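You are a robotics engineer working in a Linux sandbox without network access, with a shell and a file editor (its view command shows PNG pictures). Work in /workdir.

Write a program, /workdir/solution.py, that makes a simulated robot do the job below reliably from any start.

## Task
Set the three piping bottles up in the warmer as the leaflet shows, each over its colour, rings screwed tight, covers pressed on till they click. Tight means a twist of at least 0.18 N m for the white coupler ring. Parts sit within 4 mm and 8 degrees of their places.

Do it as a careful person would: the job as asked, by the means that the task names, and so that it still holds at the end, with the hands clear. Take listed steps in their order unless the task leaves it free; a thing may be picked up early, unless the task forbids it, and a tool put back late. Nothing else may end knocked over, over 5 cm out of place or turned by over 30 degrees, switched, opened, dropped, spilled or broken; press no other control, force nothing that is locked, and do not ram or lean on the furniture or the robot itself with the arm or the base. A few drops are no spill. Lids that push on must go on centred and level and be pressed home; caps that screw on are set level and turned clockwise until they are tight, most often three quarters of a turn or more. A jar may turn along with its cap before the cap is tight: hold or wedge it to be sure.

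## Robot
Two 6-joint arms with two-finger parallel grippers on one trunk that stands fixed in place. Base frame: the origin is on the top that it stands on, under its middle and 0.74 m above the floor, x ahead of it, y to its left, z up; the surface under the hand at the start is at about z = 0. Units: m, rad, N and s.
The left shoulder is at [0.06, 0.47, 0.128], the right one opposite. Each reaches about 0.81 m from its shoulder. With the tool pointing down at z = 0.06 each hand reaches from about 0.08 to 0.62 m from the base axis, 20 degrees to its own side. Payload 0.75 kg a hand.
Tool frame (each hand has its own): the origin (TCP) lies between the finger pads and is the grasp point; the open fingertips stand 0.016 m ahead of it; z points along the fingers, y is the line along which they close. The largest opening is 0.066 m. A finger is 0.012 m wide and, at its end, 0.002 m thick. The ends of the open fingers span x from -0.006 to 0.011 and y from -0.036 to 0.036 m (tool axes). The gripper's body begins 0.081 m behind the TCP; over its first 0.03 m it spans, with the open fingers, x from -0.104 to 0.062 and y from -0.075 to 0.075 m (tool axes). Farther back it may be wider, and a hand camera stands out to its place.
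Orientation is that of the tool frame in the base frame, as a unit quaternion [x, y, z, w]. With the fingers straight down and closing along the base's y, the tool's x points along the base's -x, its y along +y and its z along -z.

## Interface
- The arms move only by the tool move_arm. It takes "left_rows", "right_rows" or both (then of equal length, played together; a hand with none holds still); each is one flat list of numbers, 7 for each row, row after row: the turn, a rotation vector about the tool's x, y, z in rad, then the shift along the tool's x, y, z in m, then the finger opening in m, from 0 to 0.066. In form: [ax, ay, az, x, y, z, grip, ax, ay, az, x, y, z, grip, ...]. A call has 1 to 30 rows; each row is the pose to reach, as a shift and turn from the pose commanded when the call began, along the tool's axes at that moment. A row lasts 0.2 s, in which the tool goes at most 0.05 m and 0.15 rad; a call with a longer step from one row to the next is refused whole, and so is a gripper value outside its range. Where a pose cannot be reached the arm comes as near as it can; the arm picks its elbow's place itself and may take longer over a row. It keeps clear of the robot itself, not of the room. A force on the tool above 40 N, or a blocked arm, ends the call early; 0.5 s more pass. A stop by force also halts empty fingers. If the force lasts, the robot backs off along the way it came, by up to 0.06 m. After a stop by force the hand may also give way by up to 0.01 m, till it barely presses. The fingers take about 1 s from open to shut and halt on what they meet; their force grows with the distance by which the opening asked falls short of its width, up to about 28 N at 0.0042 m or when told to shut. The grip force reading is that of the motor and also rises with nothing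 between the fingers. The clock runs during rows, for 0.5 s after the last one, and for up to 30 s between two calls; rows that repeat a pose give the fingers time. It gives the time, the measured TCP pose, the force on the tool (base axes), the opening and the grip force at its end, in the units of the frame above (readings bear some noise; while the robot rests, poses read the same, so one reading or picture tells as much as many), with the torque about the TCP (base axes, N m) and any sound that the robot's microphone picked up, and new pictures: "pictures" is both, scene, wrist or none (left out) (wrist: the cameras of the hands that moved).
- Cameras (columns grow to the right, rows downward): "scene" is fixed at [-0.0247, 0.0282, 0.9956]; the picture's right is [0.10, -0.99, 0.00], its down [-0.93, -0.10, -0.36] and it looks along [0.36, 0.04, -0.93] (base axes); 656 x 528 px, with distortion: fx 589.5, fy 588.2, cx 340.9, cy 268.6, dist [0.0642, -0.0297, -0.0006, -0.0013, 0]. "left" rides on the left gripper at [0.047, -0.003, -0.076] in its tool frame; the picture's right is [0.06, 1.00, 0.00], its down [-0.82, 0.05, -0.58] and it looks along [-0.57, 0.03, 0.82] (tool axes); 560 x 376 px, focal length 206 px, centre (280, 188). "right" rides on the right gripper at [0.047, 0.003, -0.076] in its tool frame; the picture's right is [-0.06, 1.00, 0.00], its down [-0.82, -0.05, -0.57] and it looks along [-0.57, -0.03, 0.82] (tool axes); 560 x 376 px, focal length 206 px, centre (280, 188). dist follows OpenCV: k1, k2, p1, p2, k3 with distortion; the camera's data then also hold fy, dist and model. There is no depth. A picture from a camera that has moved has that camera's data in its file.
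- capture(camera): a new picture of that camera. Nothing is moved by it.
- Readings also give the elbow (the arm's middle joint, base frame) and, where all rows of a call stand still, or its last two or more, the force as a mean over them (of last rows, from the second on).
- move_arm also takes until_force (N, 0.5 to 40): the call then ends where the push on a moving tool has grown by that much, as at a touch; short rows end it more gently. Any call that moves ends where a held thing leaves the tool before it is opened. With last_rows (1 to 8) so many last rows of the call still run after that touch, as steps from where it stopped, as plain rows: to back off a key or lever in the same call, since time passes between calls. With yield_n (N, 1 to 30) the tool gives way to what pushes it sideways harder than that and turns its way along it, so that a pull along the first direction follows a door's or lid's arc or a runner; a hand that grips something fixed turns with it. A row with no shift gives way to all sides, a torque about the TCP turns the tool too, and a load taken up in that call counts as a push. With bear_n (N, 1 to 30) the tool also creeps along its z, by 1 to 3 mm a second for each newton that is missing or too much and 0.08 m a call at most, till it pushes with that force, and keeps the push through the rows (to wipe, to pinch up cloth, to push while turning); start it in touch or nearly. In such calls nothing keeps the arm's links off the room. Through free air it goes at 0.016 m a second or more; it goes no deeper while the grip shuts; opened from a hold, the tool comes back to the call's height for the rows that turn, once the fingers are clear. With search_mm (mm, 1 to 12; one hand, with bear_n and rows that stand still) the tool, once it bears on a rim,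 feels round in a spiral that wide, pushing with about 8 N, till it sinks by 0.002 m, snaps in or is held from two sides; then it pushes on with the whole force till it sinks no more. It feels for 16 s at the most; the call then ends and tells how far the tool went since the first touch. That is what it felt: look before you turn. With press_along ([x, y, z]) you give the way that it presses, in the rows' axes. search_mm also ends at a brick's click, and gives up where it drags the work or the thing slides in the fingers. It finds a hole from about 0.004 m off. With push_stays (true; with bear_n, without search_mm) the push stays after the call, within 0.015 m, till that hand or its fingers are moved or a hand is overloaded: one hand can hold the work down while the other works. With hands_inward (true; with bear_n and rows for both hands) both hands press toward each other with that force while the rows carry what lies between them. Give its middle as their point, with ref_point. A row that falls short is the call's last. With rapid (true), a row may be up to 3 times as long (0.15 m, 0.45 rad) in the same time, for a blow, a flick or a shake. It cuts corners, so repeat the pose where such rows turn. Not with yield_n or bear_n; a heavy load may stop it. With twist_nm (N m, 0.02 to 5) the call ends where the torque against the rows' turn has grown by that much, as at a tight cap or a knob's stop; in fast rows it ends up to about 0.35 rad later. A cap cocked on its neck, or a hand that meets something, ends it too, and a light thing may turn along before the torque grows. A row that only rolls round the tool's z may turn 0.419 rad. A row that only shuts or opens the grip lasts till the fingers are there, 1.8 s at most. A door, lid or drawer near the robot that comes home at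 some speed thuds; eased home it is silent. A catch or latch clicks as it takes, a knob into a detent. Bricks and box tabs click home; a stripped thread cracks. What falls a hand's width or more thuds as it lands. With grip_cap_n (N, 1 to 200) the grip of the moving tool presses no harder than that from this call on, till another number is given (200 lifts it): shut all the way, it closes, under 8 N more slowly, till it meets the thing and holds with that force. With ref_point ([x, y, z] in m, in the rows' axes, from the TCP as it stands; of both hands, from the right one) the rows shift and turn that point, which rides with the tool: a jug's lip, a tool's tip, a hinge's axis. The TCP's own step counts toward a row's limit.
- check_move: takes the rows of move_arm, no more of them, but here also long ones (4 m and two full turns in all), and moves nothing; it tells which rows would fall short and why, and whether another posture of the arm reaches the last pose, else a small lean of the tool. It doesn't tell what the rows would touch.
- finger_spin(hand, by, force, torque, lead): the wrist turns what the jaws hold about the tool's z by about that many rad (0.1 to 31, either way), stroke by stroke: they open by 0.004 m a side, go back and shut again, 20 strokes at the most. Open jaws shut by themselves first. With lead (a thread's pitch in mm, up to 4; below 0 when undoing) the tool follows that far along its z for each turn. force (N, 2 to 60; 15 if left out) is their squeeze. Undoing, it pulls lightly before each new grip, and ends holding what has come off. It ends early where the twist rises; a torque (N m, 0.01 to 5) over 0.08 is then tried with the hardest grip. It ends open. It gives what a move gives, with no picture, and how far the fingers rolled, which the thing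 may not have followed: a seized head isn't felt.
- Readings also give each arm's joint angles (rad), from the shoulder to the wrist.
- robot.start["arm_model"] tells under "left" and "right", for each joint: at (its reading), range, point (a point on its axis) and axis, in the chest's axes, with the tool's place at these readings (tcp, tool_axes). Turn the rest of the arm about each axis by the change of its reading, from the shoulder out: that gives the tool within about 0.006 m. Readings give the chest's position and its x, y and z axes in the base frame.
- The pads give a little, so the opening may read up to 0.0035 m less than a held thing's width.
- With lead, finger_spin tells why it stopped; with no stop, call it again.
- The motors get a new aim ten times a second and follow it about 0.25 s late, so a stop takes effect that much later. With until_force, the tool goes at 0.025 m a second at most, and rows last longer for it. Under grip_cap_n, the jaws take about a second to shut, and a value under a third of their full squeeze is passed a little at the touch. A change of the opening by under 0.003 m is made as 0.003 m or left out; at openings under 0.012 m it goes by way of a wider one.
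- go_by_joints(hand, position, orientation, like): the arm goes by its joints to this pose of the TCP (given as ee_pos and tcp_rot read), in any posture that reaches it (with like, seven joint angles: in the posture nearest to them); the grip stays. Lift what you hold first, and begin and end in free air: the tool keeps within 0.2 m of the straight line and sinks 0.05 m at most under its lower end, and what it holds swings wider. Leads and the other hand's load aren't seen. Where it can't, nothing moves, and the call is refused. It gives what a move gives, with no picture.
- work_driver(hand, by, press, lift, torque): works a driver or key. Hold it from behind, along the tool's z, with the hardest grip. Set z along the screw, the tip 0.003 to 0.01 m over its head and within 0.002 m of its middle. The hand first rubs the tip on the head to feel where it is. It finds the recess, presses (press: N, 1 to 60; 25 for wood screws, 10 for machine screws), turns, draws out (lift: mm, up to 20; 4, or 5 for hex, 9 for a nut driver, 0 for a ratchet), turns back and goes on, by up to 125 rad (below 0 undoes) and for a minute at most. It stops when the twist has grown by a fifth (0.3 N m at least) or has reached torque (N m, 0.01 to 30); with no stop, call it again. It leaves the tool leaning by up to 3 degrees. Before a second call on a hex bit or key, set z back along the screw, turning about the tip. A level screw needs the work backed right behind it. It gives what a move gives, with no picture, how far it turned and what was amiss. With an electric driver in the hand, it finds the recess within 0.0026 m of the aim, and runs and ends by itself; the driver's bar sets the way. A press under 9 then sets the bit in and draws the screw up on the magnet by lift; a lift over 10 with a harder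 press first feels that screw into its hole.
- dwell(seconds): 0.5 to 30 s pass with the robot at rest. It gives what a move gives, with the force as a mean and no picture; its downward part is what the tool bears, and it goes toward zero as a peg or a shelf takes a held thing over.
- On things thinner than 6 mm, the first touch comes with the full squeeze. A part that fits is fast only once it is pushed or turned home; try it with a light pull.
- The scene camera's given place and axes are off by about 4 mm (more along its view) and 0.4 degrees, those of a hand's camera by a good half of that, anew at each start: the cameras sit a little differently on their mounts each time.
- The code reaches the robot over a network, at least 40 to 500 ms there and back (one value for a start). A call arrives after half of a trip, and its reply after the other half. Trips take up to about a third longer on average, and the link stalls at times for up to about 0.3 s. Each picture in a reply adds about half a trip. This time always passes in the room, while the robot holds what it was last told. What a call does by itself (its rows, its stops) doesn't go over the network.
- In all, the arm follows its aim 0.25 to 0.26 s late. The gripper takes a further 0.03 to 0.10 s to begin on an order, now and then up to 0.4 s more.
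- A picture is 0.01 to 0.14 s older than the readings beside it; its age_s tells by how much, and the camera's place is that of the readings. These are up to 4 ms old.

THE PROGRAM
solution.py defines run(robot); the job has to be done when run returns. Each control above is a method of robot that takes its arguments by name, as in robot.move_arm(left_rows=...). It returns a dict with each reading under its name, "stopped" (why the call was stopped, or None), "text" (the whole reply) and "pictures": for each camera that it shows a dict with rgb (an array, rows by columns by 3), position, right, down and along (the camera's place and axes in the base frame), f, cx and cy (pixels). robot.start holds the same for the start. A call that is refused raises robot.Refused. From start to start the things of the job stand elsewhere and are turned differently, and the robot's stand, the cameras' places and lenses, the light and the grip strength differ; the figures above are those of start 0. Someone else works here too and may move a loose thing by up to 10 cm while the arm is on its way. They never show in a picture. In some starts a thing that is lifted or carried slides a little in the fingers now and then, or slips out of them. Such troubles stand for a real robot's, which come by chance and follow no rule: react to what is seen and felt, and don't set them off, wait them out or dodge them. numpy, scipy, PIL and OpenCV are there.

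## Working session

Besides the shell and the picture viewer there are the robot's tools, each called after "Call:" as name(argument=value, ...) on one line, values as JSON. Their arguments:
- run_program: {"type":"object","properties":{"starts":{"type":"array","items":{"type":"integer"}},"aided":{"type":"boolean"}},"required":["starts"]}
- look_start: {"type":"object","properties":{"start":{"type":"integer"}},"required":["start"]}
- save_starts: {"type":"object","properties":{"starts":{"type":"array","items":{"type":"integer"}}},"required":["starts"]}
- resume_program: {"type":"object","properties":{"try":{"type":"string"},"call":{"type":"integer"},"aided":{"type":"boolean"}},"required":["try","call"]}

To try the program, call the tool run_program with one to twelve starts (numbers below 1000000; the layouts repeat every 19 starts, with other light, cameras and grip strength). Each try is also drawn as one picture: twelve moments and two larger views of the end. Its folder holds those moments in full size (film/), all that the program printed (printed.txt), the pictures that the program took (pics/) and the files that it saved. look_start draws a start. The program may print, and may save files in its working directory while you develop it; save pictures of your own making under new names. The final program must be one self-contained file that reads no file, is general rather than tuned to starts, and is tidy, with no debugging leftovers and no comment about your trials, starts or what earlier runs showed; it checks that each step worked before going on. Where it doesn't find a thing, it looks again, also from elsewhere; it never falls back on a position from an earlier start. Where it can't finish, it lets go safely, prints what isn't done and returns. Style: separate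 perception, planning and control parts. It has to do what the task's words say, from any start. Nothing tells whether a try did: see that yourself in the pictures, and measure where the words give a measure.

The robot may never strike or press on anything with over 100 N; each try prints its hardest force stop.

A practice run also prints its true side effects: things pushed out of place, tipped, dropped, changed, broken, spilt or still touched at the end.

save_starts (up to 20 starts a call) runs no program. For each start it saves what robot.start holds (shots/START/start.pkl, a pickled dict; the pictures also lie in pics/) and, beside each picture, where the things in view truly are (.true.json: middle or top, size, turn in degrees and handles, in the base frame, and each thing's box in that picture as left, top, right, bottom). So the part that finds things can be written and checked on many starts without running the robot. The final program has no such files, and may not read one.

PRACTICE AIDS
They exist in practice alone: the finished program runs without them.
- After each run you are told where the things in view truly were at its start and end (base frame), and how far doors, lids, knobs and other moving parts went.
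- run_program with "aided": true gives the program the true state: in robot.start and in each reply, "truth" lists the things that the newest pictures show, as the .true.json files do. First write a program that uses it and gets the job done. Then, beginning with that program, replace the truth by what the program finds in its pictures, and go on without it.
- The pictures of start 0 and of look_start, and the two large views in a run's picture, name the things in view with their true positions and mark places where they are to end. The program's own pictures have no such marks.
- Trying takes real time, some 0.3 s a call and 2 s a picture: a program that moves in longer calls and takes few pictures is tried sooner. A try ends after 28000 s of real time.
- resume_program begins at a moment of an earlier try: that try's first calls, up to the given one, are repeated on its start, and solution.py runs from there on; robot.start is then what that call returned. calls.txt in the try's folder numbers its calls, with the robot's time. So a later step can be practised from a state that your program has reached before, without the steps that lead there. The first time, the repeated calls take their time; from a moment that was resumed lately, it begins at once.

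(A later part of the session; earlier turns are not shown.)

```bash
cd /workdir && cat src/58_workplace.py src/60_planning.py
```

```text
# ----------------------------------------------------------------------------
# Perception: what is known of the workplace
# ----------------------------------------------------------------------------
STEPS = ("bottle", "tip", "ring", "cover")
SEATS = {"bottle": 0.014, "tip": 0.0995, "ring": 0.0995, "cover": 0.121}
RING_HOME, THREAD_PITCH = 0.0935, 0.003


class Workplace:
    """Where things are, and what stands in each socket of the warmer, from the bottle up."""

    def __init__(self, arms):
        self.things = [Thing("post", CAMERA_POST, UNMOVED)]
        self.things += [Thing("foot", ARM_FOOT, upright(*arm.shoulder[:2])) for arm in arms.values()]
        self.stacks = [[], [], []]
        self.colours = self.overview = None

    def of(self, *kinds):
        return [thing for thing in self.things if thing.kind in kinds]

    @property
    def warmer(self):
        return self.of("warmer")[0]

    @property
    def seated(self):
        return [part for stack in self.stacks for part in stack]

    def loose(self, *kinds):
        return [part for part in self.of(*(kinds or STEPS)) if part not in self.seated]

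    def without(self, *things):
        return [thing for thing in self.things if thing not in things]

    def seat(self, kind, slot):
        """The pose in which a part rests when it has been set down in its place."""
        if kind == "bottle":
            return self.warmer.pose @ upright((slot - 1) * WARMER.pitch, 0, SEATS[kind])
        return upright(*self.stacks[slot][0].pose.p[:2], SEATS[kind])

    def find(self, pictures, kind, colour="", **options):
        """Searches for the things of a kind that are not accounted for; tells whether all are now."""
        total = 3 if kind in STEPS[1:] else 1
        missing = total - sum(thing.colour == colour for thing in self.of(kind))
        found = search(pictures, kind, self.things, missing, colour, **options) if missing else []
        self.things += found
        trace_found(kind, found, missing)  #dev
        return len(found) == missing

    def find_parts(self, pictures, **options):
        wanted = [("bottle", colour) for colour in COLOURS] + [("ring", ""), ("cover", ""), ("tip", "")]
        return all([self.find(pictures, kind, colour, **options) for kind, colour in wanted])

    def follow_warmer(self, pictures):
        """Takes note if the warmer has been moved; what stands in it goes along."""
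        was = self.warmer.pose
        for found in search(pictures, "warmer", self.of("post", "foot", "leaflet"), tolerance=0.05):
            now = upright(*found.pose.p[:2], 0, was.yaw + wrap(found.pose.yaw - was.yaw, np.pi))
            shift, turn = was.gap_to(now)
            trace("   warmer off by", shift * 1e3, turn)  #dev
            if shift < 0.15 and (shift > 0.012 or turn > 0.07):
                for thing in [self.warmer, *self.seated]:
                    thing.pose = now @ was.inverse @ thing.pose

    def watch(self, pictures, busy):
        """Finds again the loose parts, but for the one `busy`, that have left their places."""
        gone = [part for part in self.loose() if part is not busy and any(
            bare(picture, part) and (picture.side or not bare(self.overview, part)) for picture in pictures)]
        if gone: trace("   GONE", [(part.name, part.centre * 1e3) for part in gone])  #dev
        self.things = self.without(*gone)
        for part in gone:
            self.find(pictures, part.kind, part.colour)
        return bool(gone)

    def bearings(self, picture, focus, radius, held=(), unsure=None):
        """The shift and level turn of a camera that the warmer and its parts call for, or None."""
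        frame, sure = self.warmer.pose, [part for part in self.seated if part is not unsure]
        whole = Assembly([(thing.shape, thing.pose) for thing in [self.warmer, *sure]], frame)
        others = occluders(picture, self.warmer, self.loose("bottle")) + list(held)
        others += [(unsure.shape, unsure.pose)] if unsure else []
        fit = register(picture, whole, frame, focus, radius, [0.004] * 3 + [0.012] * 3, others)
        trace_fit("assembly", fit, frame, focus)  #dev
        if fit.score > 0.45 and fit.count > 25:
            seen = fit.pose(frame.inverse(focus))
            return UNMOVED.turned(-Z * rotation_vector(fit.pose.R @ frame.R.T)[2], seen).shifted(focus - seen)

    def centre_stack(self, picture, slot, held=()):
        """Measures where the top of a stack is, since a bottle has some play in its socket."""
        stack = self.stacks[slot]
        frame, neck = stack[0].pose, stack[0].pose(Z * NECK.height)
        top = Assembly([(NECK, frame)] + [(part.shape, part.pose) for part in stack[1:]], frame)
        others = [(part.shape, part.pose) for part in self.seated if part not in stack[1:]] + list(held)
        fit = register(picture, top, frame, neck, 0.002, (0.0015, 0.0015, 0.0004, 0.005, 0.005, 0.001), others)
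        trace_fit("stack", fit, frame, neck)  #dev
        if fit.score > 0.45 and fit.count > 25:
            for part in stack:
                part.pose = part.pose.shifted((fit.pose(Z * NECK.height) - neck) * (1, 1, 0))

    def in_place(self, picture, part):
        """Whether a part in the warmer shows where it belongs, rather than tilted, raised or not at all."""
        shape = Assembly([(part.shape, UNMOVED)], UNMOVED)
        others = [(thing.shape, thing.pose) for thing in [self.warmer, *self.seated] if thing is not part]
        snug = register(picture, shape, part.pose, part.centre, 0.002, (0.001, 0.001, 0.0006, 0.015, 0.015, 0.02), others)
        free = register(picture, shape, part.pose, part.centre, 0.008, (0.002, 0.002, 0.004, 0.1, 0.1, 0.05), others)
        trace_fit("snug " + part.name, snug, part.pose, part.centre); trace_fit("free " + part.name, free, part.pose, part.centre)  #dev
        shift, turn = part.pose.gap_to(free.pose)
        return snug.score > 0.35 and (free.score < snug.score + 0.1 or (shift < 0.004 and turn < 0.1))

    def undone(self):
        """What is still to do, in words."""
        names, items = self.colours or ("first", "second", "third"), []
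        for name, stack in zip(names, self.stacks):
            items += [f"the {part.kind} at the {name} place is {part.state}" for part in stack if part.state != FAST]
            items += [f"the {kind} at the {name} place is not set" for kind in STEPS[len(stack):]]
        return items


# ----------------------------------------------------------------------------
# Planning: clearance, grasps and routes
# ----------------------------------------------------------------------------
@dataclass(frozen=True)
class Grip:
    """How a kind of part is held: where along its axis, by which point of the pads, how wide it is there."""
    height: float
    pad: tuple
    width: float
    opening: float


GRIPS = {"bottle": Grip(0.058, (0.001, 0, 0.010), 0.040, 0.064),
         "tip": Grip(0.0165, (0.003, 0, 0.0125), 0.018, 0.040),
         "ring": Grip(0.008, (0.003, 0, 0.0135), 0.037, 0.056),
         "cover": Grip(0.015, (0.003, 0, 0.0125), 0.020, 0.040)}
FINGERTIP = np.array([0.003, 0.0, 0.018])
LEANS = np.radians([0, 12, -12, 24, -24, 35, -35, 45, -45, 55, -55, 65, -65, 78, -78, 90, -90,
                    102, -102, 115, -115, 125, -125, 135, -135, 145, -145, 160, -160, 180])
STAND_OFF = 0.055
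OPEN = 0.066
CAMERA_PLACE, CLEAR_SIGHT = np.array([0.047, 0.0, -0.076]), unit([-0.25, 0.0, 0.95])
TIGHT, ROOMY = 0.010, 0.030
SURVEY_PLACES = ((0.26, 0.18, 0.0, -0.4), (0.38, 0.30, 1.0, -0.3), (0.34, 0.26, 1.57, -0.45))
SURVEY_CHANGES = ((0.0, 0.0, 0.0), (-0.04, -0.06, -0.5), (0.02, 0.1, 0.5), (-0.02, 0.04, -1.0))


def hold_for(kind, lean):
    """A part's pose in the tool frame, when the fingers lean that much from its axis."""
    axes = tool_axes(0, lean).T
    return Pose(axes, GRIPS[kind].pad - axes[:, 2] * GRIPS[kind].height)


def spun(kind, pose):
    """The poses that a part's symmetry makes alike and that keep the jaws level."""
    count = 2 if not plumb(pose) else 4 if kind == "bottle" else 24
    return [Pose(pose.R @ rotation(Z * 2 * np.pi * k / count), pose.p) for k in range(count)]


def room(arm, q, gap, things, load=None):
    """The clearance of an arm; `load` gives the points of what it holds, in the tool frame."""
    elbow, wrist, tool = arm.links(q)
    fingers = tool(finger_skin(round(gap, 3)))
    if load is not None:
        fingers = np.vstack([fingers, tool(load)])
    body = tool(GRIPPER_BODY)
    forearm = np.vstack([np.linspace(wrist, tool(-Z * 0.14), 3), np.linspace(wrist, elbow, 8)[1:5]])
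    distances = distance_to(np.vstack([fingers, body, forearm]), things)
    return min(distances[:len(fingers)].min() + 0.006, distances[len(fingers):-len(forearm)].min(),
               distances[-len(forearm):].min() - 0.04, body[:, 2].min() + 0.002)


@dataclass
class Stance:
    """A tool pose to work at, with the arm's angles there and at the stand-off above it."""
    tool: Pose
    q: np.ndarray
    above: np.ndarray
    cost: float


def strain(arm, q):
    """A cost for postures near the end of the reach, of a joint's range, or of a straight wrist."""
    span = length(arm.links(q)[1] - arm.shoulder)
    return (max(0, span - 0.575) / 0.025 + max(0, 0.26 - span) / 0.05 + 0.04 * q[5] ** 2
            + 3 * max(0, abs(q[5]) - 2.5) + 0.15 * q[3] ** 2 + 3 * max(0, 0.55 - q[4]) + 4 * max(0, q[4] - 1.95))


def crowding(clear):
    return 2.5 * max(0, 1 - (clear - TIGHT) / (ROOMY - TIGHT)) ** 2


def best_stance(arm, tools, gap, things, liking=None):
    """The least awkward of some tool poses that the arm reaches with room to spare."""
    options = []
    for tool in tools:
        q, above = arm.solve(tool), arm.solve(tool.shifted(Z * STAND_OFF))
        if q is not None and above is not None and np.abs(above - q).max() < 0.7:
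            cost = strain(arm, above) + 0.8 * np.arccos(np.clip(-tool.R[2, 2], -1, 1)) ** 2
            options.append(Stance(tool, q, above, cost + (liking(q) if liking else 0)))
    best = None
    for option in sorted(options, key=lambda stance: stance.cost):
        if best and best.cost <= option.cost:
            break
        clear = min(room(arm, q, gap, things) for q in (option.q, (option.q + option.above) / 2, option.above))
        option.cost += crowding(clear)
        if clear > TIGHT and (best is None or option.cost < best.cost):
            best = option
    return best


def stance_for(arm, kind, pose, hold, gap, things, liking=None):
    tools = [place @ hold.inverse for place in spun(kind, pose)]
    return best_stance(arm, [tool for tool in tools if tool.R[2, 2] < -0.35], gap, things, liking)


def stances(arms, kind, pose, things):
    """For each arm and lean, the best stance at a part in some pose."""
    options = {(side, lean): stance_for(arm, kind, pose, hold_for(kind, lean), GRIPS[kind].opening, things)
               for (side, arm), lean in itertools.product(arms.items(), LEANS)}
    return {key: stance for key, stance in options.items() if stance}


@dataclass
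class Transfer:
    """One arm's plan to take a part and to set it down: in a slot of the warmer, or else on the table."""
    part: Thing
    side: str
    hold: Pose
    take: Stance
    goal: Pose
    slot: int
    cost: float


def cheapest(takes, gives):
    """The arm and lean that suit two sets of stances best, and the cost."""
    costs = {key: takes[key].cost + gives[key].cost for key in takes if key in gives}
    return min(costs.items(), key=lambda item: item[1], default=(None, 100.0))


def free_places(part, things, count):
    """Places on the table between the arms with much room around them."""
    places = TABLE[::7, ::7].reshape(-1, 3)
    places = places[(np.abs(places[:, 0] - 0.27) < 0.17) & (np.abs(places[:, 1]) < 0.3)]
    clear = np.minimum(*(distance_to(places + Z * z, [t for t in things if t is not part]) for z in (0.007, 0.04)))
    worth = np.minimum(clear, 0.06) - 0.04 * np.linalg.norm(places - (0.26, 0, 0), axis=1)
    chosen = []
    for _ in range(count):
        chosen.append(places[worth.argmax()])
        worth[np.linalg.norm(places - chosen[-1], axis=1) < 0.09] = -1
    return chosen


def plan_set_down(arm, part, hold, things):
    """A free place on the table and a pose there in which a part can be left as it is held."""
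    others, options = [thing for thing in things if thing is not part], []
    for spot in free_places(part, things, 5):
        for pose in resting_poses(part.kind, spot, rests=2):
            stance = stance_for(arm, part.kind, pose, hold, GRIPS[part.kind].opening, others)
            usual = plumb(pose) != (part.kind == "cover")
            options += [(stance.cost + 3 * (not usual), pose)] if stance else []
    return min(options, key=lambda option: option[0], default=(0, None))[1]


def plan_transfer(arms, workplace, kind, slots, failed=()):
    """The next transfer for one of some slots, unlike those that `failed`.

    A part that lies awkwardly goes to a better place on the table first.
    """
    parts = workplace.loose(kind)
    takes = {part: stances(arms, kind, part.pose, workplace.without(part)) for part in parts}
    for part, plan in itertools.product(parts, failed):
        for stance in takes[part].values():
            shift, turn = stance.tool.gap_to(plan.take.tool)
            stance.cost += 0.7 * (shift < 0.03 and turn < 0.3)
    gives = {slot: stances(arms, kind, workplace.seat(kind, slot), workplace.without(*workplace.stacks[slot]))
             for slot in slots}
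    ways = {(part, slot): cheapest(takes[part], gives[slot]) for part in parts for slot in slots
            if part.colour in ("", workplace.colours[slot])}
    count = min(len(parts), len(slots))
    matchings = [list(zip(some, order)) for some in itertools.combinations(parts, count)
                 for order in itertools.permutations(slots, count)]
    pairs = min((pairs for pairs in matchings if all(pair in ways for pair in pairs)),
                key=lambda pairs: sum(ways[pair][1] for pair in pairs))
    part, slot = min(pairs, key=lambda pair: ways[pair][1])
    (key, cost), goal, place = ways[part, slot], workplace.seat(kind, slot), slot
    detour = 0.9
    if cost > detour + (1.2 if kind == "cover" else 0.4):
        for spot in free_places(part, workplace.things, 3):
            for pose in resting_poses(kind, spot, rests=1 + (kind == "cover" or cost > 3), step=40):
                there = stances(arms, kind, pose, workplace.without(part))
                first, first_cost = cheapest(takes[part], there)
                total = first_cost + cheapest(there, gives[slot])[1] + detour
                if total < cost:
                    key, cost, goal, place = first, total, pose, None
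    return key and Transfer(part, key[0], hold_for(kind, key[1]), takes[part][key], goal, place, cost)


@dataclass
class Stroke:
    """How a hand turns a ring: its first pose in the ring's frame, and how far it can turn from there."""
    side: str
    grasp: Pose
    span: float
    cost: float


def plan_stroke(arms, ring, things):
    """The longest easy stroke, clockwise, with the fingers as upright as the reach allows."""
    step, best = np.radians(10), None
    for (side, arm), lean in itertools.product(arms.items(), np.radians([0, 8, 16, 24, 32, 42, -12, -24])):
        grasps = [hold_for("ring", lean).inverse.turned(-Z * step * k, np.zeros(3)) for k in range(36)]
        postures = [arm.solve(ring.pose @ grasp, spare=0.008) for grasp in grasps]
        clear = [-1 if q is None else room(arm, q, GRIPS["ring"].opening, things) for q in postures]
        for first in range(36):
            if clear[first] < TIGHT or arm.solve((ring.pose @ grasps[first]).shifted(Z * 0.04)) is None:
                continue
            worst = 0
            for count in range(1, 17):
                last, here = (first + count - 1) % 36, (first + count) % 36
                if clear[here] < TIGHT or np.abs(postures[here] - postures[last]).max() > 0.45:
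                    break
                worst = max(worst, *(0.3 * strain(arm, postures[k]) + crowding(clear[k]) for k in (last, here)))
                cost = 2.0 / (count * step) + 3 * lean ** 2 + worst
                if count > 2 and (best is None or cost < best.cost):
                    best = Stroke(side, grasps[first], count * step, cost)
    return best


def plan_press(arms, cover, things):
    """The arm and stance with which the shut fingertips best press on a cover."""
    options = []
    for (side, arm), lean in itertools.product(arms.items(), np.radians([0, 8, 16, 24, 35, -12, -24])):
        axes = tool_axes(0, lean).T
        stance = stance_for(arm, "cover", cover.pose, Pose(axes, FINGERTIP - axes[:, 2] * COVER.height), 0.0, things)
        options += [(side, stance)] if stance else []
    return min(options, key=lambda option: option[1].cost, default=None)


def raised(arm, q, height, radius=1.0):
    """The posture with the tool at least that high, drawn toward the shoulder as far as needed."""
    tool = arm.pose(q)
    out = heading(q[0])
    reach = (tool.p - arm.shoulder) @ out
    for pull in np.arange(max(0, reach - radius), 0.4, 0.02):
        lifted = arm.solve(tool.shifted(Z * max(0, height - tool.p[2]) - out * pull), spare=0.01)
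        if lifted is not None and np.abs(lifted - q)[3:].max() < 1.2:
            return lifted
    return q - [0, max(0, height - tool.p[2]) / max(reach, 0.25), 0, 0, 0, 0]


def sweep(arm, start, end):
    """About how far the tool, or a corner of it, goes between two postures."""
    poses = [arm.pose(q) for q in np.linspace(start, end, 5)]
    return np.sum([a.gap_to(b) for a, b in zip(poses, poses[1:])], axis=0)


def routes(arm, start, end):
    """Ways between two postures, the plain ones first and then some over a point picked by chance."""
    yield [start, end]
    for height in (0.14, 0.18, 0.22, 0.26, 0.31):
        first, last = raised(arm, start, height), raised(arm, end, height)
        yield [start, first, last, end]
        for radius in (0.33, 0.26, 0.2) if height > 0.2 else ():
            yield [start, first, raised(arm, first, height, radius), raised(arm, last, height, radius), last, end]
    chance = np.random.default_rng(0)
    for height, spread in itertools.product((0.18, 0.24, 0.3), np.linspace(0.1, 0.4, 30)):
        first, last = raised(arm, start, height), raised(arm, end, height)
        via = first + (last - first) * chance.uniform(0.2, 0.8, 6) + spread * chance.normal(size=6)
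        via = arm.solve(arm.pose(via), spare=0.01)
        if via is not None and via[4] > 0.4:
            yield [start, first, via, last, end]


def plan_route(arm, start, end, gap, things, load=None):
    """Postures that lead from one to another: clear of what is known, and over anything bottle high."""
    def lowest(tool):
        return tool(load if load is not None else [FINGERTIP])[:, 2].min()

    def spare_at(q):
        tool = arm.pose(q)
        wanted = min(ROOMY, *(clear - 0.004 + 0.12 * length(tool.p - pose.p) for pose, clear in ends))
        height = min(0.11, *(lowest(pose) - 0.015 + 0.6 * length((tool.p - pose.p)[:2]) for pose, _ in ends))
        return min(room(arm, q, gap, things, load) - wanted, (lowest(tool) - height) / 3)

    ends = [(arm.pose(q), room(arm, q, gap, things, load)) for q in (start, end)]
    best, best_spare = None, -0.015
    for route in routes(arm, start, end):
        spare = np.inf
        for q in itertools.chain.from_iterable(
                np.linspace(a, b, 2 + int(sweep(arm, a, b) @ (50, 5)))[1:] for a, b in zip(route, route[1:])):
            spare = min(spare, spare_at(q))
            if spare <= best_spare:
                break
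        else:
            best, best_spare = route[1:], spare
        if best_spare > -0.002:
            break
    return best


def parked(arm):
    """A posture to the arm's own side, out of the scene camera's view of the work."""
    swing = 1.2 * np.sign(arm.shoulder[1])
    return arm.solve(Pose(tool_axes(swing), arm.shoulder * (1, 1, 0) + heading(swing) * 0.28 + Z * 0.28))


def survey_postures(arm, number):
    """Postures, high over everything, from which the hand's camera sees its half of the table.

    Each `number` gives other ones.
    """
    side, (ahead, aside, turn) = np.sign(arm.shoulder[1]), SURVEY_CHANGES[number % len(SURVEY_CHANGES)]
    postures = [arm.solve(Pose(tool_axes(-(inward + turn) * side, pitch),
                               np.array([x + ahead, (y + aside) * side, 0.29])))
                for x, y, inward, pitch in SURVEY_PLACES]
    return [q for q in postures if q is not None]


def views_of(arm, point, distances, things, lowest):
    """Postures from which the hand's camera has a point in the part of its picture that is clear."""
    views = []
    for yaw, pitch, roll, distance in itertools.product(
            np.radians(np.arange(0, 360, 30)), (-0.35, 0.0, 0.4, 0.8), (-0.3, 0.0, 0.3), distances):
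        axes = tool_axes(yaw, pitch, roll)
        place = point - axes @ (CAMERA_PLACE + CLEAR_SIGHT * distance)
        q = arm.solve(Pose(axes, place), spare=0.01) if place[2] > lowest else None
        if (q is not None and abs(q[3]) < 1.6 and q[4] > 0.3 and abs(q[5]) < 2.7
                and room(arm, q, OPEN, things) > 0.04):
            views.append((q, distance))
    return views


def close_views(arms, place, things):
    """The arm that sees a place on the table best from near, and up to three postures to see it from."""
    point, plans = place + Z * 0.01, []
    for side, arm in arms.items():
        options, chosen, worth = [], [], 0.0
        for q, _ in views_of(arm, point, (0.18, 0.25), things, 0.08):
            sight = arm.pose(q)(CAMERA_PLACE) - point
            if distance_to(point + np.linspace(0.1, 1, 12)[:, None] * sight, things).min() > 0.008:
                options.append((q, unit(sight), 0.1 * strain(arm, q) + 4 * (length(sight) - 0.18)))
        while options and len(chosen) < 3:
            gains = [min([length(sight - other) for _, other in chosen] or [sight[2]]) - cost
                     for _, sight, cost in options]
            chosen.append(options.pop(int(np.argmax(gains)))[:2])
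            worth += 1 + max(gains)
        plans.append((worth, side, [q for q, _ in chosen]))
    return max(plans, key=lambda plan: plan[0])[1:]


def tour(start, postures):
    """The postures in an order that keeps the ways between them short."""
    left, order = list(postures), []
    while left:
        left.sort(key=lambda q: -np.abs(q - start).max())
        start = left.pop()
        order.append(start)
    return order


def calibration_views(calibration, side, things, count):
    """The views of the warmer that tell most about an arm's offsets."""
    options = []
    for q, distance in views_of(calibration.arms[side], calibration.warmer(WARMER.centre),
                                (0.2, 0.27, 0.36, 0.46), things, 0.15):
        noise = np.array([0.0005] * 3 + [0.003] * 3) * (distance / 0.2) ** 1.5
        jacobian = calibration.jacobian(side, q) / noise[:, None]
        options.append((q, jacobian.T @ jacobian))
    information, chosen = calibration.information, []
    for _ in range(min(count, len(options))):
        best = int(np.argmax([np.linalg.slogdet(information + gain)[1] for _, gain in options]))
        q, gain = options.pop(best)
        information = information + gain
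        chosen.append(q)
    return chosen
```

```bash
cd /workdir && cat src/70_control.py src/80_skills.py
```

```text
# ----------------------------------------------------------------------------
# Control: one hand
# ----------------------------------------------------------------------------
class Setback(Exception):
    """A step did not work out; it may be tried again."""


class Hand:
    """Moves an arm along paths of joint angles, making up for its offsets and its friction."""

    def __init__(self, robot, side, calibration):
        self.robot, self.side, self.calibration = robot, side, calibration
        self.arm = calibration.arms[side]
        self.opening, self.sounds = OPEN, []
        self.bias = UNMOVED
        self.part = self.hold = None
        self.read(robot.start)
        self.command = self.reading

    def read(self, reply):
        self.reply = reply
        self.reading = self.arm.angles(reply[self.side + "_joint angles"])
        self.gap = reply[self.side + "_finger_gap"]
        self.force = np.array(reply[self.side + "_contact_force"], float)
        self.torque = np.array(reply[self.side + "_ft_torque"], float)
        self.shot = reply["pictures"].get(self.side)
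        if reply.get("heard"):
            self.sounds.append(str(reply["heard"]))

    @property
    def q(self):
        return self.reading + self.calibration.offsets(self.side)

    @property
    def pose(self):
        """The tool's pose, with the correction that the camera gave at this place."""
        return self.bias @ self.arm.pose(self.q)

    @property
    def load(self):
        """The shape and pose of what is held, as a list of one or none."""
        return [(self.part.shape, self.pose @ self.hold)] if self.part else []

    @property
    def clicked(self):
        return any("snap" in sound or "click" in sound for sound in self.sounds)

    def picture(self):
        """What the hand's camera shows now, with the fingers masked."""
        if self.shot is None:
            self.shot = self.robot.capture(camera=self.side)["pictures"][self.side]
            record(shot=pack({self.side: self.shot}))  #dev
        picture = Picture(self.shot, self.side, self.reading, self.gap)
        picture.pose = self.pose @ self.calibration.mount(self.side)
        for hull in Fingers(self.gap).hulls():
            picture.hidden |= picture.silhouette(self.pose(hull), grow=3)
        return picture

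    def friction_lag(self, q):
        """How far each joint trails its command; the shoulder's friction grows with its load."""
        elbow, wrist, tool = self.arm.links(q)
        lever = np.array([elbow, wrist, tool(-Z * 0.11)]) - self.arm.shoulder
        load = abs(lever @ heading(q[0]) @ (1.0, 0.5, 1.0))
        return np.array([0.0016, 0.0038 + 0.0107 * load, 0.0072, 0.0022, 0.0032, 0.0024])

    def send(self, commands, look=None, **options):
        """Plays joint commands as rows, in as many calls as they need."""
        longest, steps = 2.7 if options.get("rapid") else 0.9, []
        for start, end in zip([self.command, *commands], commands):
            shift, turn = self.arm.pose(start).gap_to(self.arm.pose(end))
            steps += list(np.linspace(start, end, 2 + int(max(shift / 0.05, turn / 0.15) / longest))[1:])
        for first in range(0, len(steps), 30):
            chunk = steps[first:first + 30]
            origin = self.arm.pose(self.command).inverse
            rows = []
            for command in chunk:
                row = origin @ self.arm.pose(command)
                rows += [float(value) for value in (*rotation_vector(row.R), *row.p, self.opening)]
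            if look and first + 30 >= len(steps):
                options["pictures"] = look
            self.previous = self.command, self.reading, chunk  #dev
            self.read(self.robot.move_arm(**{self.side + "_rows": rows}, **options))
            self.command = self.reading if self.reply["stopped"] else chunk[-1]
            trace_call(self, options)  #dev
            if self.reply["stopped"]:
                break

    def follow(self, path, touching=False, **options):
        """Goes along true joint angles. If `touching`, a push that builds up stays on record."""
        most = self.friction_lag(self.q)
        way, before, commands = np.clip((self.command - self.reading) / most, -1, 1), self.q, []
        for q in path:
            way = np.where(np.abs(q - before) > 0.0008, np.sign(q - before), way)
            commands.append(q - self.calibration.offsets(self.side) + way * self.friction_lag(q))
            before = q
        self.send(commands, **options)
        if not touching and not self.reply["stopped"]:
            trust = 1.0 if options.get("rapid") else 0.6
            self.command = self.command + trust * (self.reading + way * self.friction_lag(self.q) - self.command)

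    def travel(self, route, pace=1.0, look=None):
        """Goes through some postures, easing from each to the next."""
        path, start, self.bias = [], self.q, UNMOVED
        for end in route:
            shift, turn = sweep(self.arm, start, end)
            if shift > 0.003 or turn > 0.02:
                count = int(np.ceil(max(shift / 0.055, turn / 0.24) / pace)) + 1
                shares = np.arange(1, count + 1) / count
                path += [start + (end - start) * share for share in shares ** 2 * (3 - 2 * shares)]
                start = end
        self.follow(path + [route[-1]], rapid=True, look=look)
        self.check()

    def check(self):
        if self.reply["stopped"]:
            raise Setback(f"the {self.side} arm was stopped: {self.reply['stopped']}")

    def through(self, poses):
        """The joint path through some tool poses."""
        path = [self.arm.solve(self.bias.inverse @ pose, spare=0.001) for pose in poses]
        if any(q is None for q in path) or np.abs(np.diff([self.q, *path], axis=0)).max() > 0.8:
            raise Setback(f"the {self.side} arm cannot reach there")
        return path

    def glide(self, pose, step=0.015, **options):
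        """Goes straight to a pose, by `step` a row."""
        start = self.pose
        shift, turn = start.gap_to(pose)
        count = max(1, int(np.ceil(max(shift / step, turn / 0.08))))
        path = self.through([start.toward(pose, (k + 1) / count) for k in range(count)])
        self.follow(path + path[-1:], **options)
        self.check()

    def descend(self, pose, step=0.006, **options):
        """Comes over a pose at once and then straight down to it, by `step` a row."""
        height = (self.pose.p - pose.p)[2]
        heights = np.linspace(height, 0, 3 + int(abs(height) / step))[1:]
        self.follow(self.through([pose.shifted(Z * rest) for rest in (*heights, 0)]), **options)
        self.check()

    def rise(self, height, look=None):
        """Lifts the tool straight up, or as far up as it can go."""
        for share in (1.0, 0.75, 0.5, 0.25):
            target = self.pose.shifted(Z * height * share)
            if self.arm.solve(self.bias.inverse @ target, spare=0.002) is not None:
                return self.glide(target, look=look)

    def grip(self, opening, force=200, look=None):
        self.opening = opening
        self.send([self.command], look=look, grip_cap_n=force)


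# ----------------------------------------------------------------------------
# Control: taking, setting down, screwing and pressing
# ----------------------------------------------------------------------------
# The heights over its seat at which a part is lined up while it is clear, those by which it then
# goes in, and how far over one of these it may seem to stop without having met a rim.
APPROACHES = {"bottle": ((0.047, 0.038), (0.024, -0.0015), 0.005),
              "tip": ((0.032, 0.019, 0.011), (-0.0015,), 0.003),
              "ring": ((0.045, 0.024, 0.013), (-0.0015,), 0.0035),
              "cover": ((0.036, 0.026), (0.011, -0.002), 0.0055)}
TIGHT_TWIST, SCREW_GRIP, PRESS_LIMIT = 0.32, 22, 32.0


def settled(kind, pose, about):
    """A pose turned about a point into the nearest way to rest; on its side, with its y level."""
    axis = pose.R[:, 2]
    if plumb(pose):
        return pose.turned(rotation_vector(turn_between(axis, Z * np.sign(axis[2]))), about)
    tilt = min(np.radians(RESTS[kind]), key=lambda tilt: abs(np.cos(tilt) - axis[2]) + (np.sin(tilt) < 0.5))
    axis = unit(axis * (1, 1, 0)) * np.sin(tilt) + Z * np.cos(tilt)
    across = unit(np.cross(Z, axis)) * np.sign(np.cross(Z, axis) @ pose.R[:, 1] or 1)
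    return pose.turned(rotation_vector(np.c_[np.cross(across, axis), across, axis] @ pose.R.T), about)


def nearest_spin(kind, goal, pose):
    """Among the poses that a part's symmetry makes alike to `goal`, the one nearest to `pose`."""
    if kind == "bottle" or not plumb(goal):
        return min(spun(kind, goal), key=lambda option: option.gap_to(pose)[1])
    return Pose(turn_between(pose.R[:, 2], goal.R[:, 2]) @ pose.R, goal.p)


class Skills:
    """What the hands can do, each step guided and checked by their cameras."""

    def __init__(self, robot):
        self.robot = robot
        self.calibration = Calibration(robot.start)
        self.arms = self.calibration.arms
        self.hands = {side: Hand(robot, side, self.calibration) for side in SIDES}
        self.workplace = Workplace(self.arms)

    def drive(self, hand, q, look=None):
        load = hand.hold(hand.part.shape.hull) if hand.part else None
        gap = hand.gap if hand.part else max(hand.gap, hand.opening)
        route = plan_route(hand.arm, hand.q, q, gap, self.workplace.without(hand.part), load)
        if route is None:
            raise Setback(f"the {hand.side} arm has no free way")
        hand.travel(route, pace=0.8 if hand.part else 1.0, look=look)

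    def park(self, hand):
        if np.abs(hand.q - parked(hand.arm)).max() > 0.1:
            self.drive(hand, parked(hand.arm))

    def go(self, hand, q, look=None):
        """Brings a hand to a posture, with the other arm out of its way."""
        self.park(next(other for other in self.hands.values() if other is not hand))
        self.drive(hand, q, look)

    def scene_picture(self, reply=None):
        reply = reply or self.robot.capture(camera="scene")
        trace_scene(reply)  #dev
        return self.calibration.place(Picture(reply["pictures"]["scene"]))

    def approach(self, hand, q, busy=None):
        """Goes to a posture over some work, and takes note of what was moved meanwhile."""
        self.go(hand, q, look="both")
        self.workplace.watch([self.scene_picture(hand.reply), hand.picture()], busy)

    def take_bearings(self, hand, slot, radius=0.004, unsure=None):
        """Corrects the hand's pose, and the place of a stack, by what the hand's camera shows."""
        stack = self.workplace.stacks[slot]
        focus = stack[0].pose(Z * BOTTLE.height) if stack else self.workplace.seat("bottle", slot)(Z * 0.03)
        change = (self.workplace.bearings(hand.picture(), focus, radius, hand.load, unsure)
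                  or self.workplace.bearings(hand.picture(), focus, 0.025, hand.load, unsure))
        if change is None:
            raise Setback("the warmer is not to be seen where it was")
        hand.bias = change @ hand.bias
        if stack and not unsure:
            self.workplace.centre_stack(hand.picture(), slot, hand.load)

    def recognise(self, hand, part):
        """Finds a part again from over it; which way round a cover lies is settled here."""
        picture, others = hand.picture(), self.workplace.without(part)
        fallen = plumb(part.pose) == (part.kind == "cover")
        place = part.centre * (1, 1, 0)
        thing, score = examine(picture, part.kind, part.colour, place, part.pose.yaw, others, fallen)
        if score < (0.5 if likeness(picture, thing) > 0.4 else 0.7):
            trace("   searching; score was", round(score, 2))  #dev
            found = search([picture], part.kind, others, 2, part.colour, fallen)
            thing = min(found, key=lambda thing: length(thing.centre - part.centre), default=None)
        if thing is None or length(thing.centre - part.centre) > 0.13:
            self.workplace.things.remove(part)
            self.workplace.find([self.scene_picture(hand.reply)], part.kind, part.colour)
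            trace("   NOT RECOGNISED")  #dev
            return False
        trace_fit("recognised " + part.name, Fit(thing.pose, score, 0), part.pose, part.centre)  #dev
        part.pose = thing.pose
        if part.kind == "cover":
            twins = [thing.pose, thing.pose.turned(thing.pose.R[:, 0] * np.pi, thing.centre)]
            fits = [register(picture, COVER, pose, thing.centre, 0.001, (0.001, 0.001, 0.001, 0.01, 0.01, 0.1))
                    for pose in twins]
            trace("   ends", [round(f.score, 2) for f in fits])  #dev
            part.pose = max(fits, key=lambda fit: fit.score).pose
        return True

    def close_in(self, hand, part, grasp):
        """Brings the open fingers around a part, measuring its place on the way."""
        track = Track(part.centre)
        spin = 0.001 if part.kind != "bottle" and plumb(part.pose) else 0.08
        for attempt, height in enumerate((0.024, 0.0, 0.0, 0.0, 0.0, 0.0)):
            picture = hand.picture()
            fit = register(picture, part.shape, part.pose, part.centre, 0.003, [0.003] * 3 + [0.008, 0.008, spin],
                           occluders(picture, part, self.workplace.things))
            trace_fit(part.name, fit, part.pose, part.centre)  #dev
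            seen = Thing(part.kind, part.shape, fit.pose, part.colour)
            if fit.score < (0.3 if likeness(picture, seen) > 0.25 else 0.6):
                raise Setback(f"the {part.name} was lost from sight")
            track.add(picture.pose.p, seen.centre)
            part.pose = settled(part.kind, fit.pose, seen.centre).shifted(track.middle - seen.centre)
            miss = hand.pose.inverse((part.pose @ grasp).p)
            trace("   miss", miss * 1e3)  #dev
            if (np.abs(miss) < np.array([0.0008, 0.0015, 0.0008]) + 0.0005 * attempt).all():
                return
            hand.descend((part.pose @ grasp).shifted(Z * height), step=0.012, look="wrist")
        raise Setback(f"the fingers did not get around the {part.name}")

    def take(self, plan):
        """Takes a part and lifts it; False if it lies otherwise than the plan took it to."""
        hand, part, grip = self.hands[plan.side], plan.part, GRIPS[plan.part.kind]
        hand.opening = grip.opening
        self.approach(hand, plan.take.above, part)
        if not self.recognise(hand, part):
            return False
        part.pose = nearest_spin(part.kind, settled(part.kind, part.pose, part.centre), plan.take.tool @ plan.hold)
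        tool = part.pose @ plan.hold.inverse
        (shift, turn), q = plan.take.tool.gap_to(tool), hand.arm.solve(tool)
        if shift > 0.02 or turn > 0.25 or q is None:
            return False
        if room(hand.arm, q, grip.opening, self.workplace.without(part)) < TIGHT - 0.004:
            return False
        self.close_in(hand, part, plan.hold.inverse)
        self.pick_up(hand, part, hand.pose.inverse @ part.pose)
        self.check_hold(hand, part.shape)
        trace("   hold vs plan", (hand.hold(Z * grip.height) - grip.pad) * 1e3, np.degrees(rotation_vector(hand.hold.R @ plan.hold.R.T)))  #dev
        return True

    def pick_up(self, hand, part, hold):
        """Shuts the fingers on a part and lifts it."""
        grip = GRIPS[part.kind]
        hand.grip(0.0)
        if abs(hand.gap - grip.width) > 0.007:
            self.workplace.things.remove(part)
            raise Setback(f"the fingers did not take the {part.name}")
        hand.part, hand.hold = part, hold.shifted(-Y * hold(Z * grip.height)[1])
        hand.rise(STAND_OFF, look="wrist")

    def check_hold(self, hand, shape=None):
        """Measures how the part sits between the fingers, where it may have slid."""
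        part, grip = hand.part, GRIPS[hand.part.kind]
        if hand.gap < grip.width - 0.007:
            raise Setback(f"the {part.name} has slipped out")
        picture, plain = hand.picture(), Assembly([(part.shape, UNMOVED)], UNMOVED)
        slack = (0.002, 0.04) if shape else (0.0006, 0.015)
        near = measure_held(picture, shape or plain, hand.pose, hand.hold, grip.pad, *slack)
        far = measure_held(picture, shape or plain, hand.pose, hand.hold, grip.pad, 0.003, 0.2, (-0.2, 0.0, 0.2))
        trace_fit("held near", near, hand.pose @ hand.hold, hand.pose(grip.pad))  #dev
        if far.score > near.score + 0.04: trace_fit("held far", far, hand.pose @ hand.hold, hand.pose(grip.pad))  #dev
        fit = far if far.score > near.score + 0.08 else near
        if fit.score > 0.35:
            hand.hold = hand.pose.inverse @ fit.pose

    def carry(self, hand, goal, beneath=()):
        """Brings the held part over a goal."""
        part, things = hand.part, self.workplace.without(hand.part, *beneath)
        stance = stance_for(hand.arm, part.kind, goal, hand.hold, GRIPS[part.kind].opening, things)
        if stance is None:
            raise Setback(f"the {part.name} cannot be set down as it is held")
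        self.approach(hand, stance.above, part)

    def lower(self, hand, slot, height, **options):
        """Brings the held part to a height over its seat; tells how far it is from there, and how turned."""
        def goal():
            seat = self.workplace.seat(hand.part.kind, slot)
            return nearest_spin(hand.part.kind, seat, hand.pose @ hand.hold).shifted(Z * height)

        hand.descend(goal() @ hand.hold.inverse, look="wrist", **options)
        self.take_bearings(hand, slot)
        self.check_hold(hand)
        held = hand.pose @ hand.hold
        trace("   at", height, (held.p - goal().p) * 1e3, np.degrees(rotation_vector(held.R @ goal().R.T)))  #dev
        return held.p - goal().p, held.gap_to(goal())[1]

    def insert(self, hand, slot):
        """Lowers the held part onto its seat; where it meets a rim it is lifted and lined up anew."""
        clear, inside, leeway = APPROACHES[hand.part.kind]
        self.take_bearings(hand, slot, 0.012)
        self.check_hold(hand)
        for height in clear[:-2]:
            self.lower(hand, slot, height)
        for _ in range(5):
            self.lower(hand, slot, clear[-2])
            for _ in range(3):
                miss, turn = self.lower(hand, slot, clear[-1])
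                if length(miss[:2]) < 0.002 and turn < 0.025:
                    break
            for height in inside:
                miss, turn = self.lower(hand, slot, height, step=0.004, touching=True)
                if miss[2] + min(height, 0) > leeway or turn > 0.11:
                    break
            else:
                return
            trace("   MET A RIM")  #dev
            hand.rise(0.012)
        raise Setback(f"the {hand.part.name} does not go into its place")

    def release(self, hand):
        opening, hand.part = GRIPS[hand.part.kind].opening - 0.004, None
        hand.grip(opening)
        hand.rise(STAND_OFF, look="wrist")

    def inspect(self, hand, slot):
        """Whether the uppermost part of a stack sits as it should."""
        part = self.workplace.stacks[slot][-1]
        self.take_bearings(hand, slot, unsure=part)
        good = self.workplace.in_place(hand.picture(), part)
        if not good: trace("   NOT IN PLACE")  #dev
        return good

    def put_in(self, hand, slot):
        part, stack = hand.part, self.workplace.stacks[slot]
        self.carry(hand, self.workplace.seat(part.kind, slot), stack)
        hand.sounds.clear()
        self.insert(hand, slot)
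        part.pose = nearest_spin(part.kind, self.workplace.seat(part.kind, slot), hand.pose @ hand.hold)
        part.state = FAST if part.kind == "cover" and hand.clicked else DOUBTFUL
        stack.append(part)
        self.release(hand)
        if part.state == DOUBTFUL and self.inspect(hand, slot):
            part.state = SET if part.kind in ("ring", "cover") else FAST

    def set_again(self, slot):
        """Looks at a part in doubt once more, and takes it off and sets it anew if it does not sit."""
        stack = self.workplace.stacks[slot]
        part, grip = stack[-1], GRIPS[stack[-1].kind]
        options = stances(self.arms, part.kind, part.pose, self.workplace.without(*stack))
        if not options:
            raise Setback(f"no hand can reach the {part.name}")
        (side, _), stance = min(options.items(), key=lambda option: option[1].cost)
        hand = self.hands[side]
        hand.opening = grip.opening
        self.approach(hand, stance.above)
        self.take_bearings(hand, slot, 0.012, unsure=part)
        hand.descend(stance.tool.shifted(Z * 0.03), look="wrist")
        if self.inspect(hand, slot):
            part.state = SET if part.kind in ("ring", "cover") else FAST
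            return hand.rise(0.03)
        hand.descend(stance.tool)
        hold = hand.pose.inverse @ stack.pop().pose
        part.state = LOOSE
        self.pick_up(hand, part, hold)
        self.put_in(hand, slot)

    def put_on_table(self, hand, goal):
        part = hand.part
        self.carry(hand, goal)
        self.check_hold(hand, part.shape)
        goal = nearest_spin(part.kind, goal, hand.pose @ hand.hold)
        hand.glide((goal @ hand.hold.inverse).shifted(Z * 0.01))
        hand.glide((goal @ hand.hold.inverse).shifted(-Z * 0.002), step=0.003, touching=True)
        part.pose = goal
        self.release(hand)

    def turn_about(self, hand, start, axis, angles, lead=True, **options):
        """Takes the hand from a pose clockwise about an upright axis, sinking with the thread."""
        poses = [start.turned(-Z * angle, axis).shifted(-Z * THREAD_PITCH * lead * angle / (2 * np.pi))
                 for angle in angles]
        hand.follow(hand.through(poses), **options)

    def holds_tight(self, hand, ring):
        """Turns on in small steps and tells whether the twist builds up."""
        start = hand.pose
        for angle in np.arange(0.04, 0.4, 0.04):
            self.turn_about(hand, start, ring.pose.p, [angle, angle], touching=True)
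            hand.check()
            if hand.torque[2] > TIGHT_TWIST:
                return True
        return False

    def screw(self, slot):
        """Turns a ring, stroke by stroke, till it is tight."""
        ring = self.workplace.stacks[slot][-1]
        stroke = plan_stroke(self.arms, ring, self.workplace.without(*self.workplace.stacks[slot]))
        if stroke is None:
            raise Setback("no hand can turn the ring")
        hand, opening = self.hands[stroke.side], GRIPS["ring"].opening
        hand.opening = opening
        above = next(q for q in (hand.arm.solve((ring.pose @ stroke.grasp).shifted(Z * height))
                                 for height in (STAND_OFF, 0.04)) if q is not None)
        self.approach(hand, above)
        self.take_bearings(hand, slot, 0.012)
        hand.glide((ring.pose @ stroke.grasp).shifted(Z * 0.02), look="wrist")
        for _ in range(int(20 / stroke.span) + 2):
            for _ in range(3):
                self.take_bearings(hand, slot)
                miss = (ring.pose @ stroke.grasp).p - hand.pose.p
                trace("   miss", miss * 1e3)  #dev
                if length(miss) < 0.0025:
                    break
                hand.glide(ring.pose @ stroke.grasp, look="wrist")
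            hand.grip(0.0, SCREW_GRIP)
            if abs(hand.gap - GRIPS["ring"].width) > 0.004:
                raise Setback("the fingers did not take the ring")
            start = hand.pose
            self.turn_about(hand, start.shifted(-Z * 0.001), ring.pose.p,
                            np.linspace(0, stroke.span, int(stroke.span / 0.1) + 1)[1:], touching=True, twist_nm=0.25)
            resisted = hand.reply["stopped"] or hand.torque[2] > 0.25
            tight = bool(resisted) and self.holds_tight(hand, ring)
            turned = -rotation_vector(hand.pose.R @ start.R.T)[2] % (2 * np.pi)
            turned = turned if turned < 4 else 0.0
            height = RING_HOME if tight else max(RING_HOME, ring.pose.p[2] - THREAD_PITCH * turned / (2 * np.pi))
            ring.pose = ring.pose.shifted(Z * (height - ring.pose.p[2]))
            hand.grip(opening)
            if tight:
                ring.state = FAST
                break
            self.turn_about(hand, ring.pose @ stroke.grasp, ring.pose.p,
                            [*np.linspace(turned, 0, int(turned / 0.2) + 2)[1:], 0], lead=False, look="wrist", rapid=True)
            hand.check()
        hand.rise(STAND_OFF, look="wrist")
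        self.inspect(hand, slot)

    def press(self, slot):
        """Presses a cover with the shut fingertips till it clicks."""
        cover = self.workplace.stacks[slot][-1]
        plan = plan_press(self.arms, cover, self.workplace.without(*self.workplace.stacks[slot]))
        if plan is None:
            raise Setback("no hand can press the cover")
        hand, stance = self.hands[plan[0]], plan[1]
        offset = stance.tool.p - cover.pose.p
        hand.opening = 0.0
        self.approach(hand, stance.above)
        for height, radius in ((0.02, 0.012), (0.006, 0.004), (0.006, 0.004)):
            self.take_bearings(hand, slot, radius)
            hand.glide(Pose(stance.tool.R, cover.pose.p + offset + Z * height), look="wrist")
        hand.sounds.clear()
        idle = hand.force[2]
        for depth in np.arange(0.002, 0.03, 0.002):
            hand.follow(hand.through([Pose(stance.tool.R, cover.pose.p + offset - Z * depth)] * 2), touching=True)
            if hand.sounds or hand.reply["stopped"] or hand.force[2] - idle > PRESS_LIMIT:
                break
        if hand.clicked:
            cover.state = FAST
        hand.rise(STAND_OFF, look="wrist")
        if not self.inspect(hand, slot) and cover.state != FAST:
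            cover.state = DOUBTFUL
```

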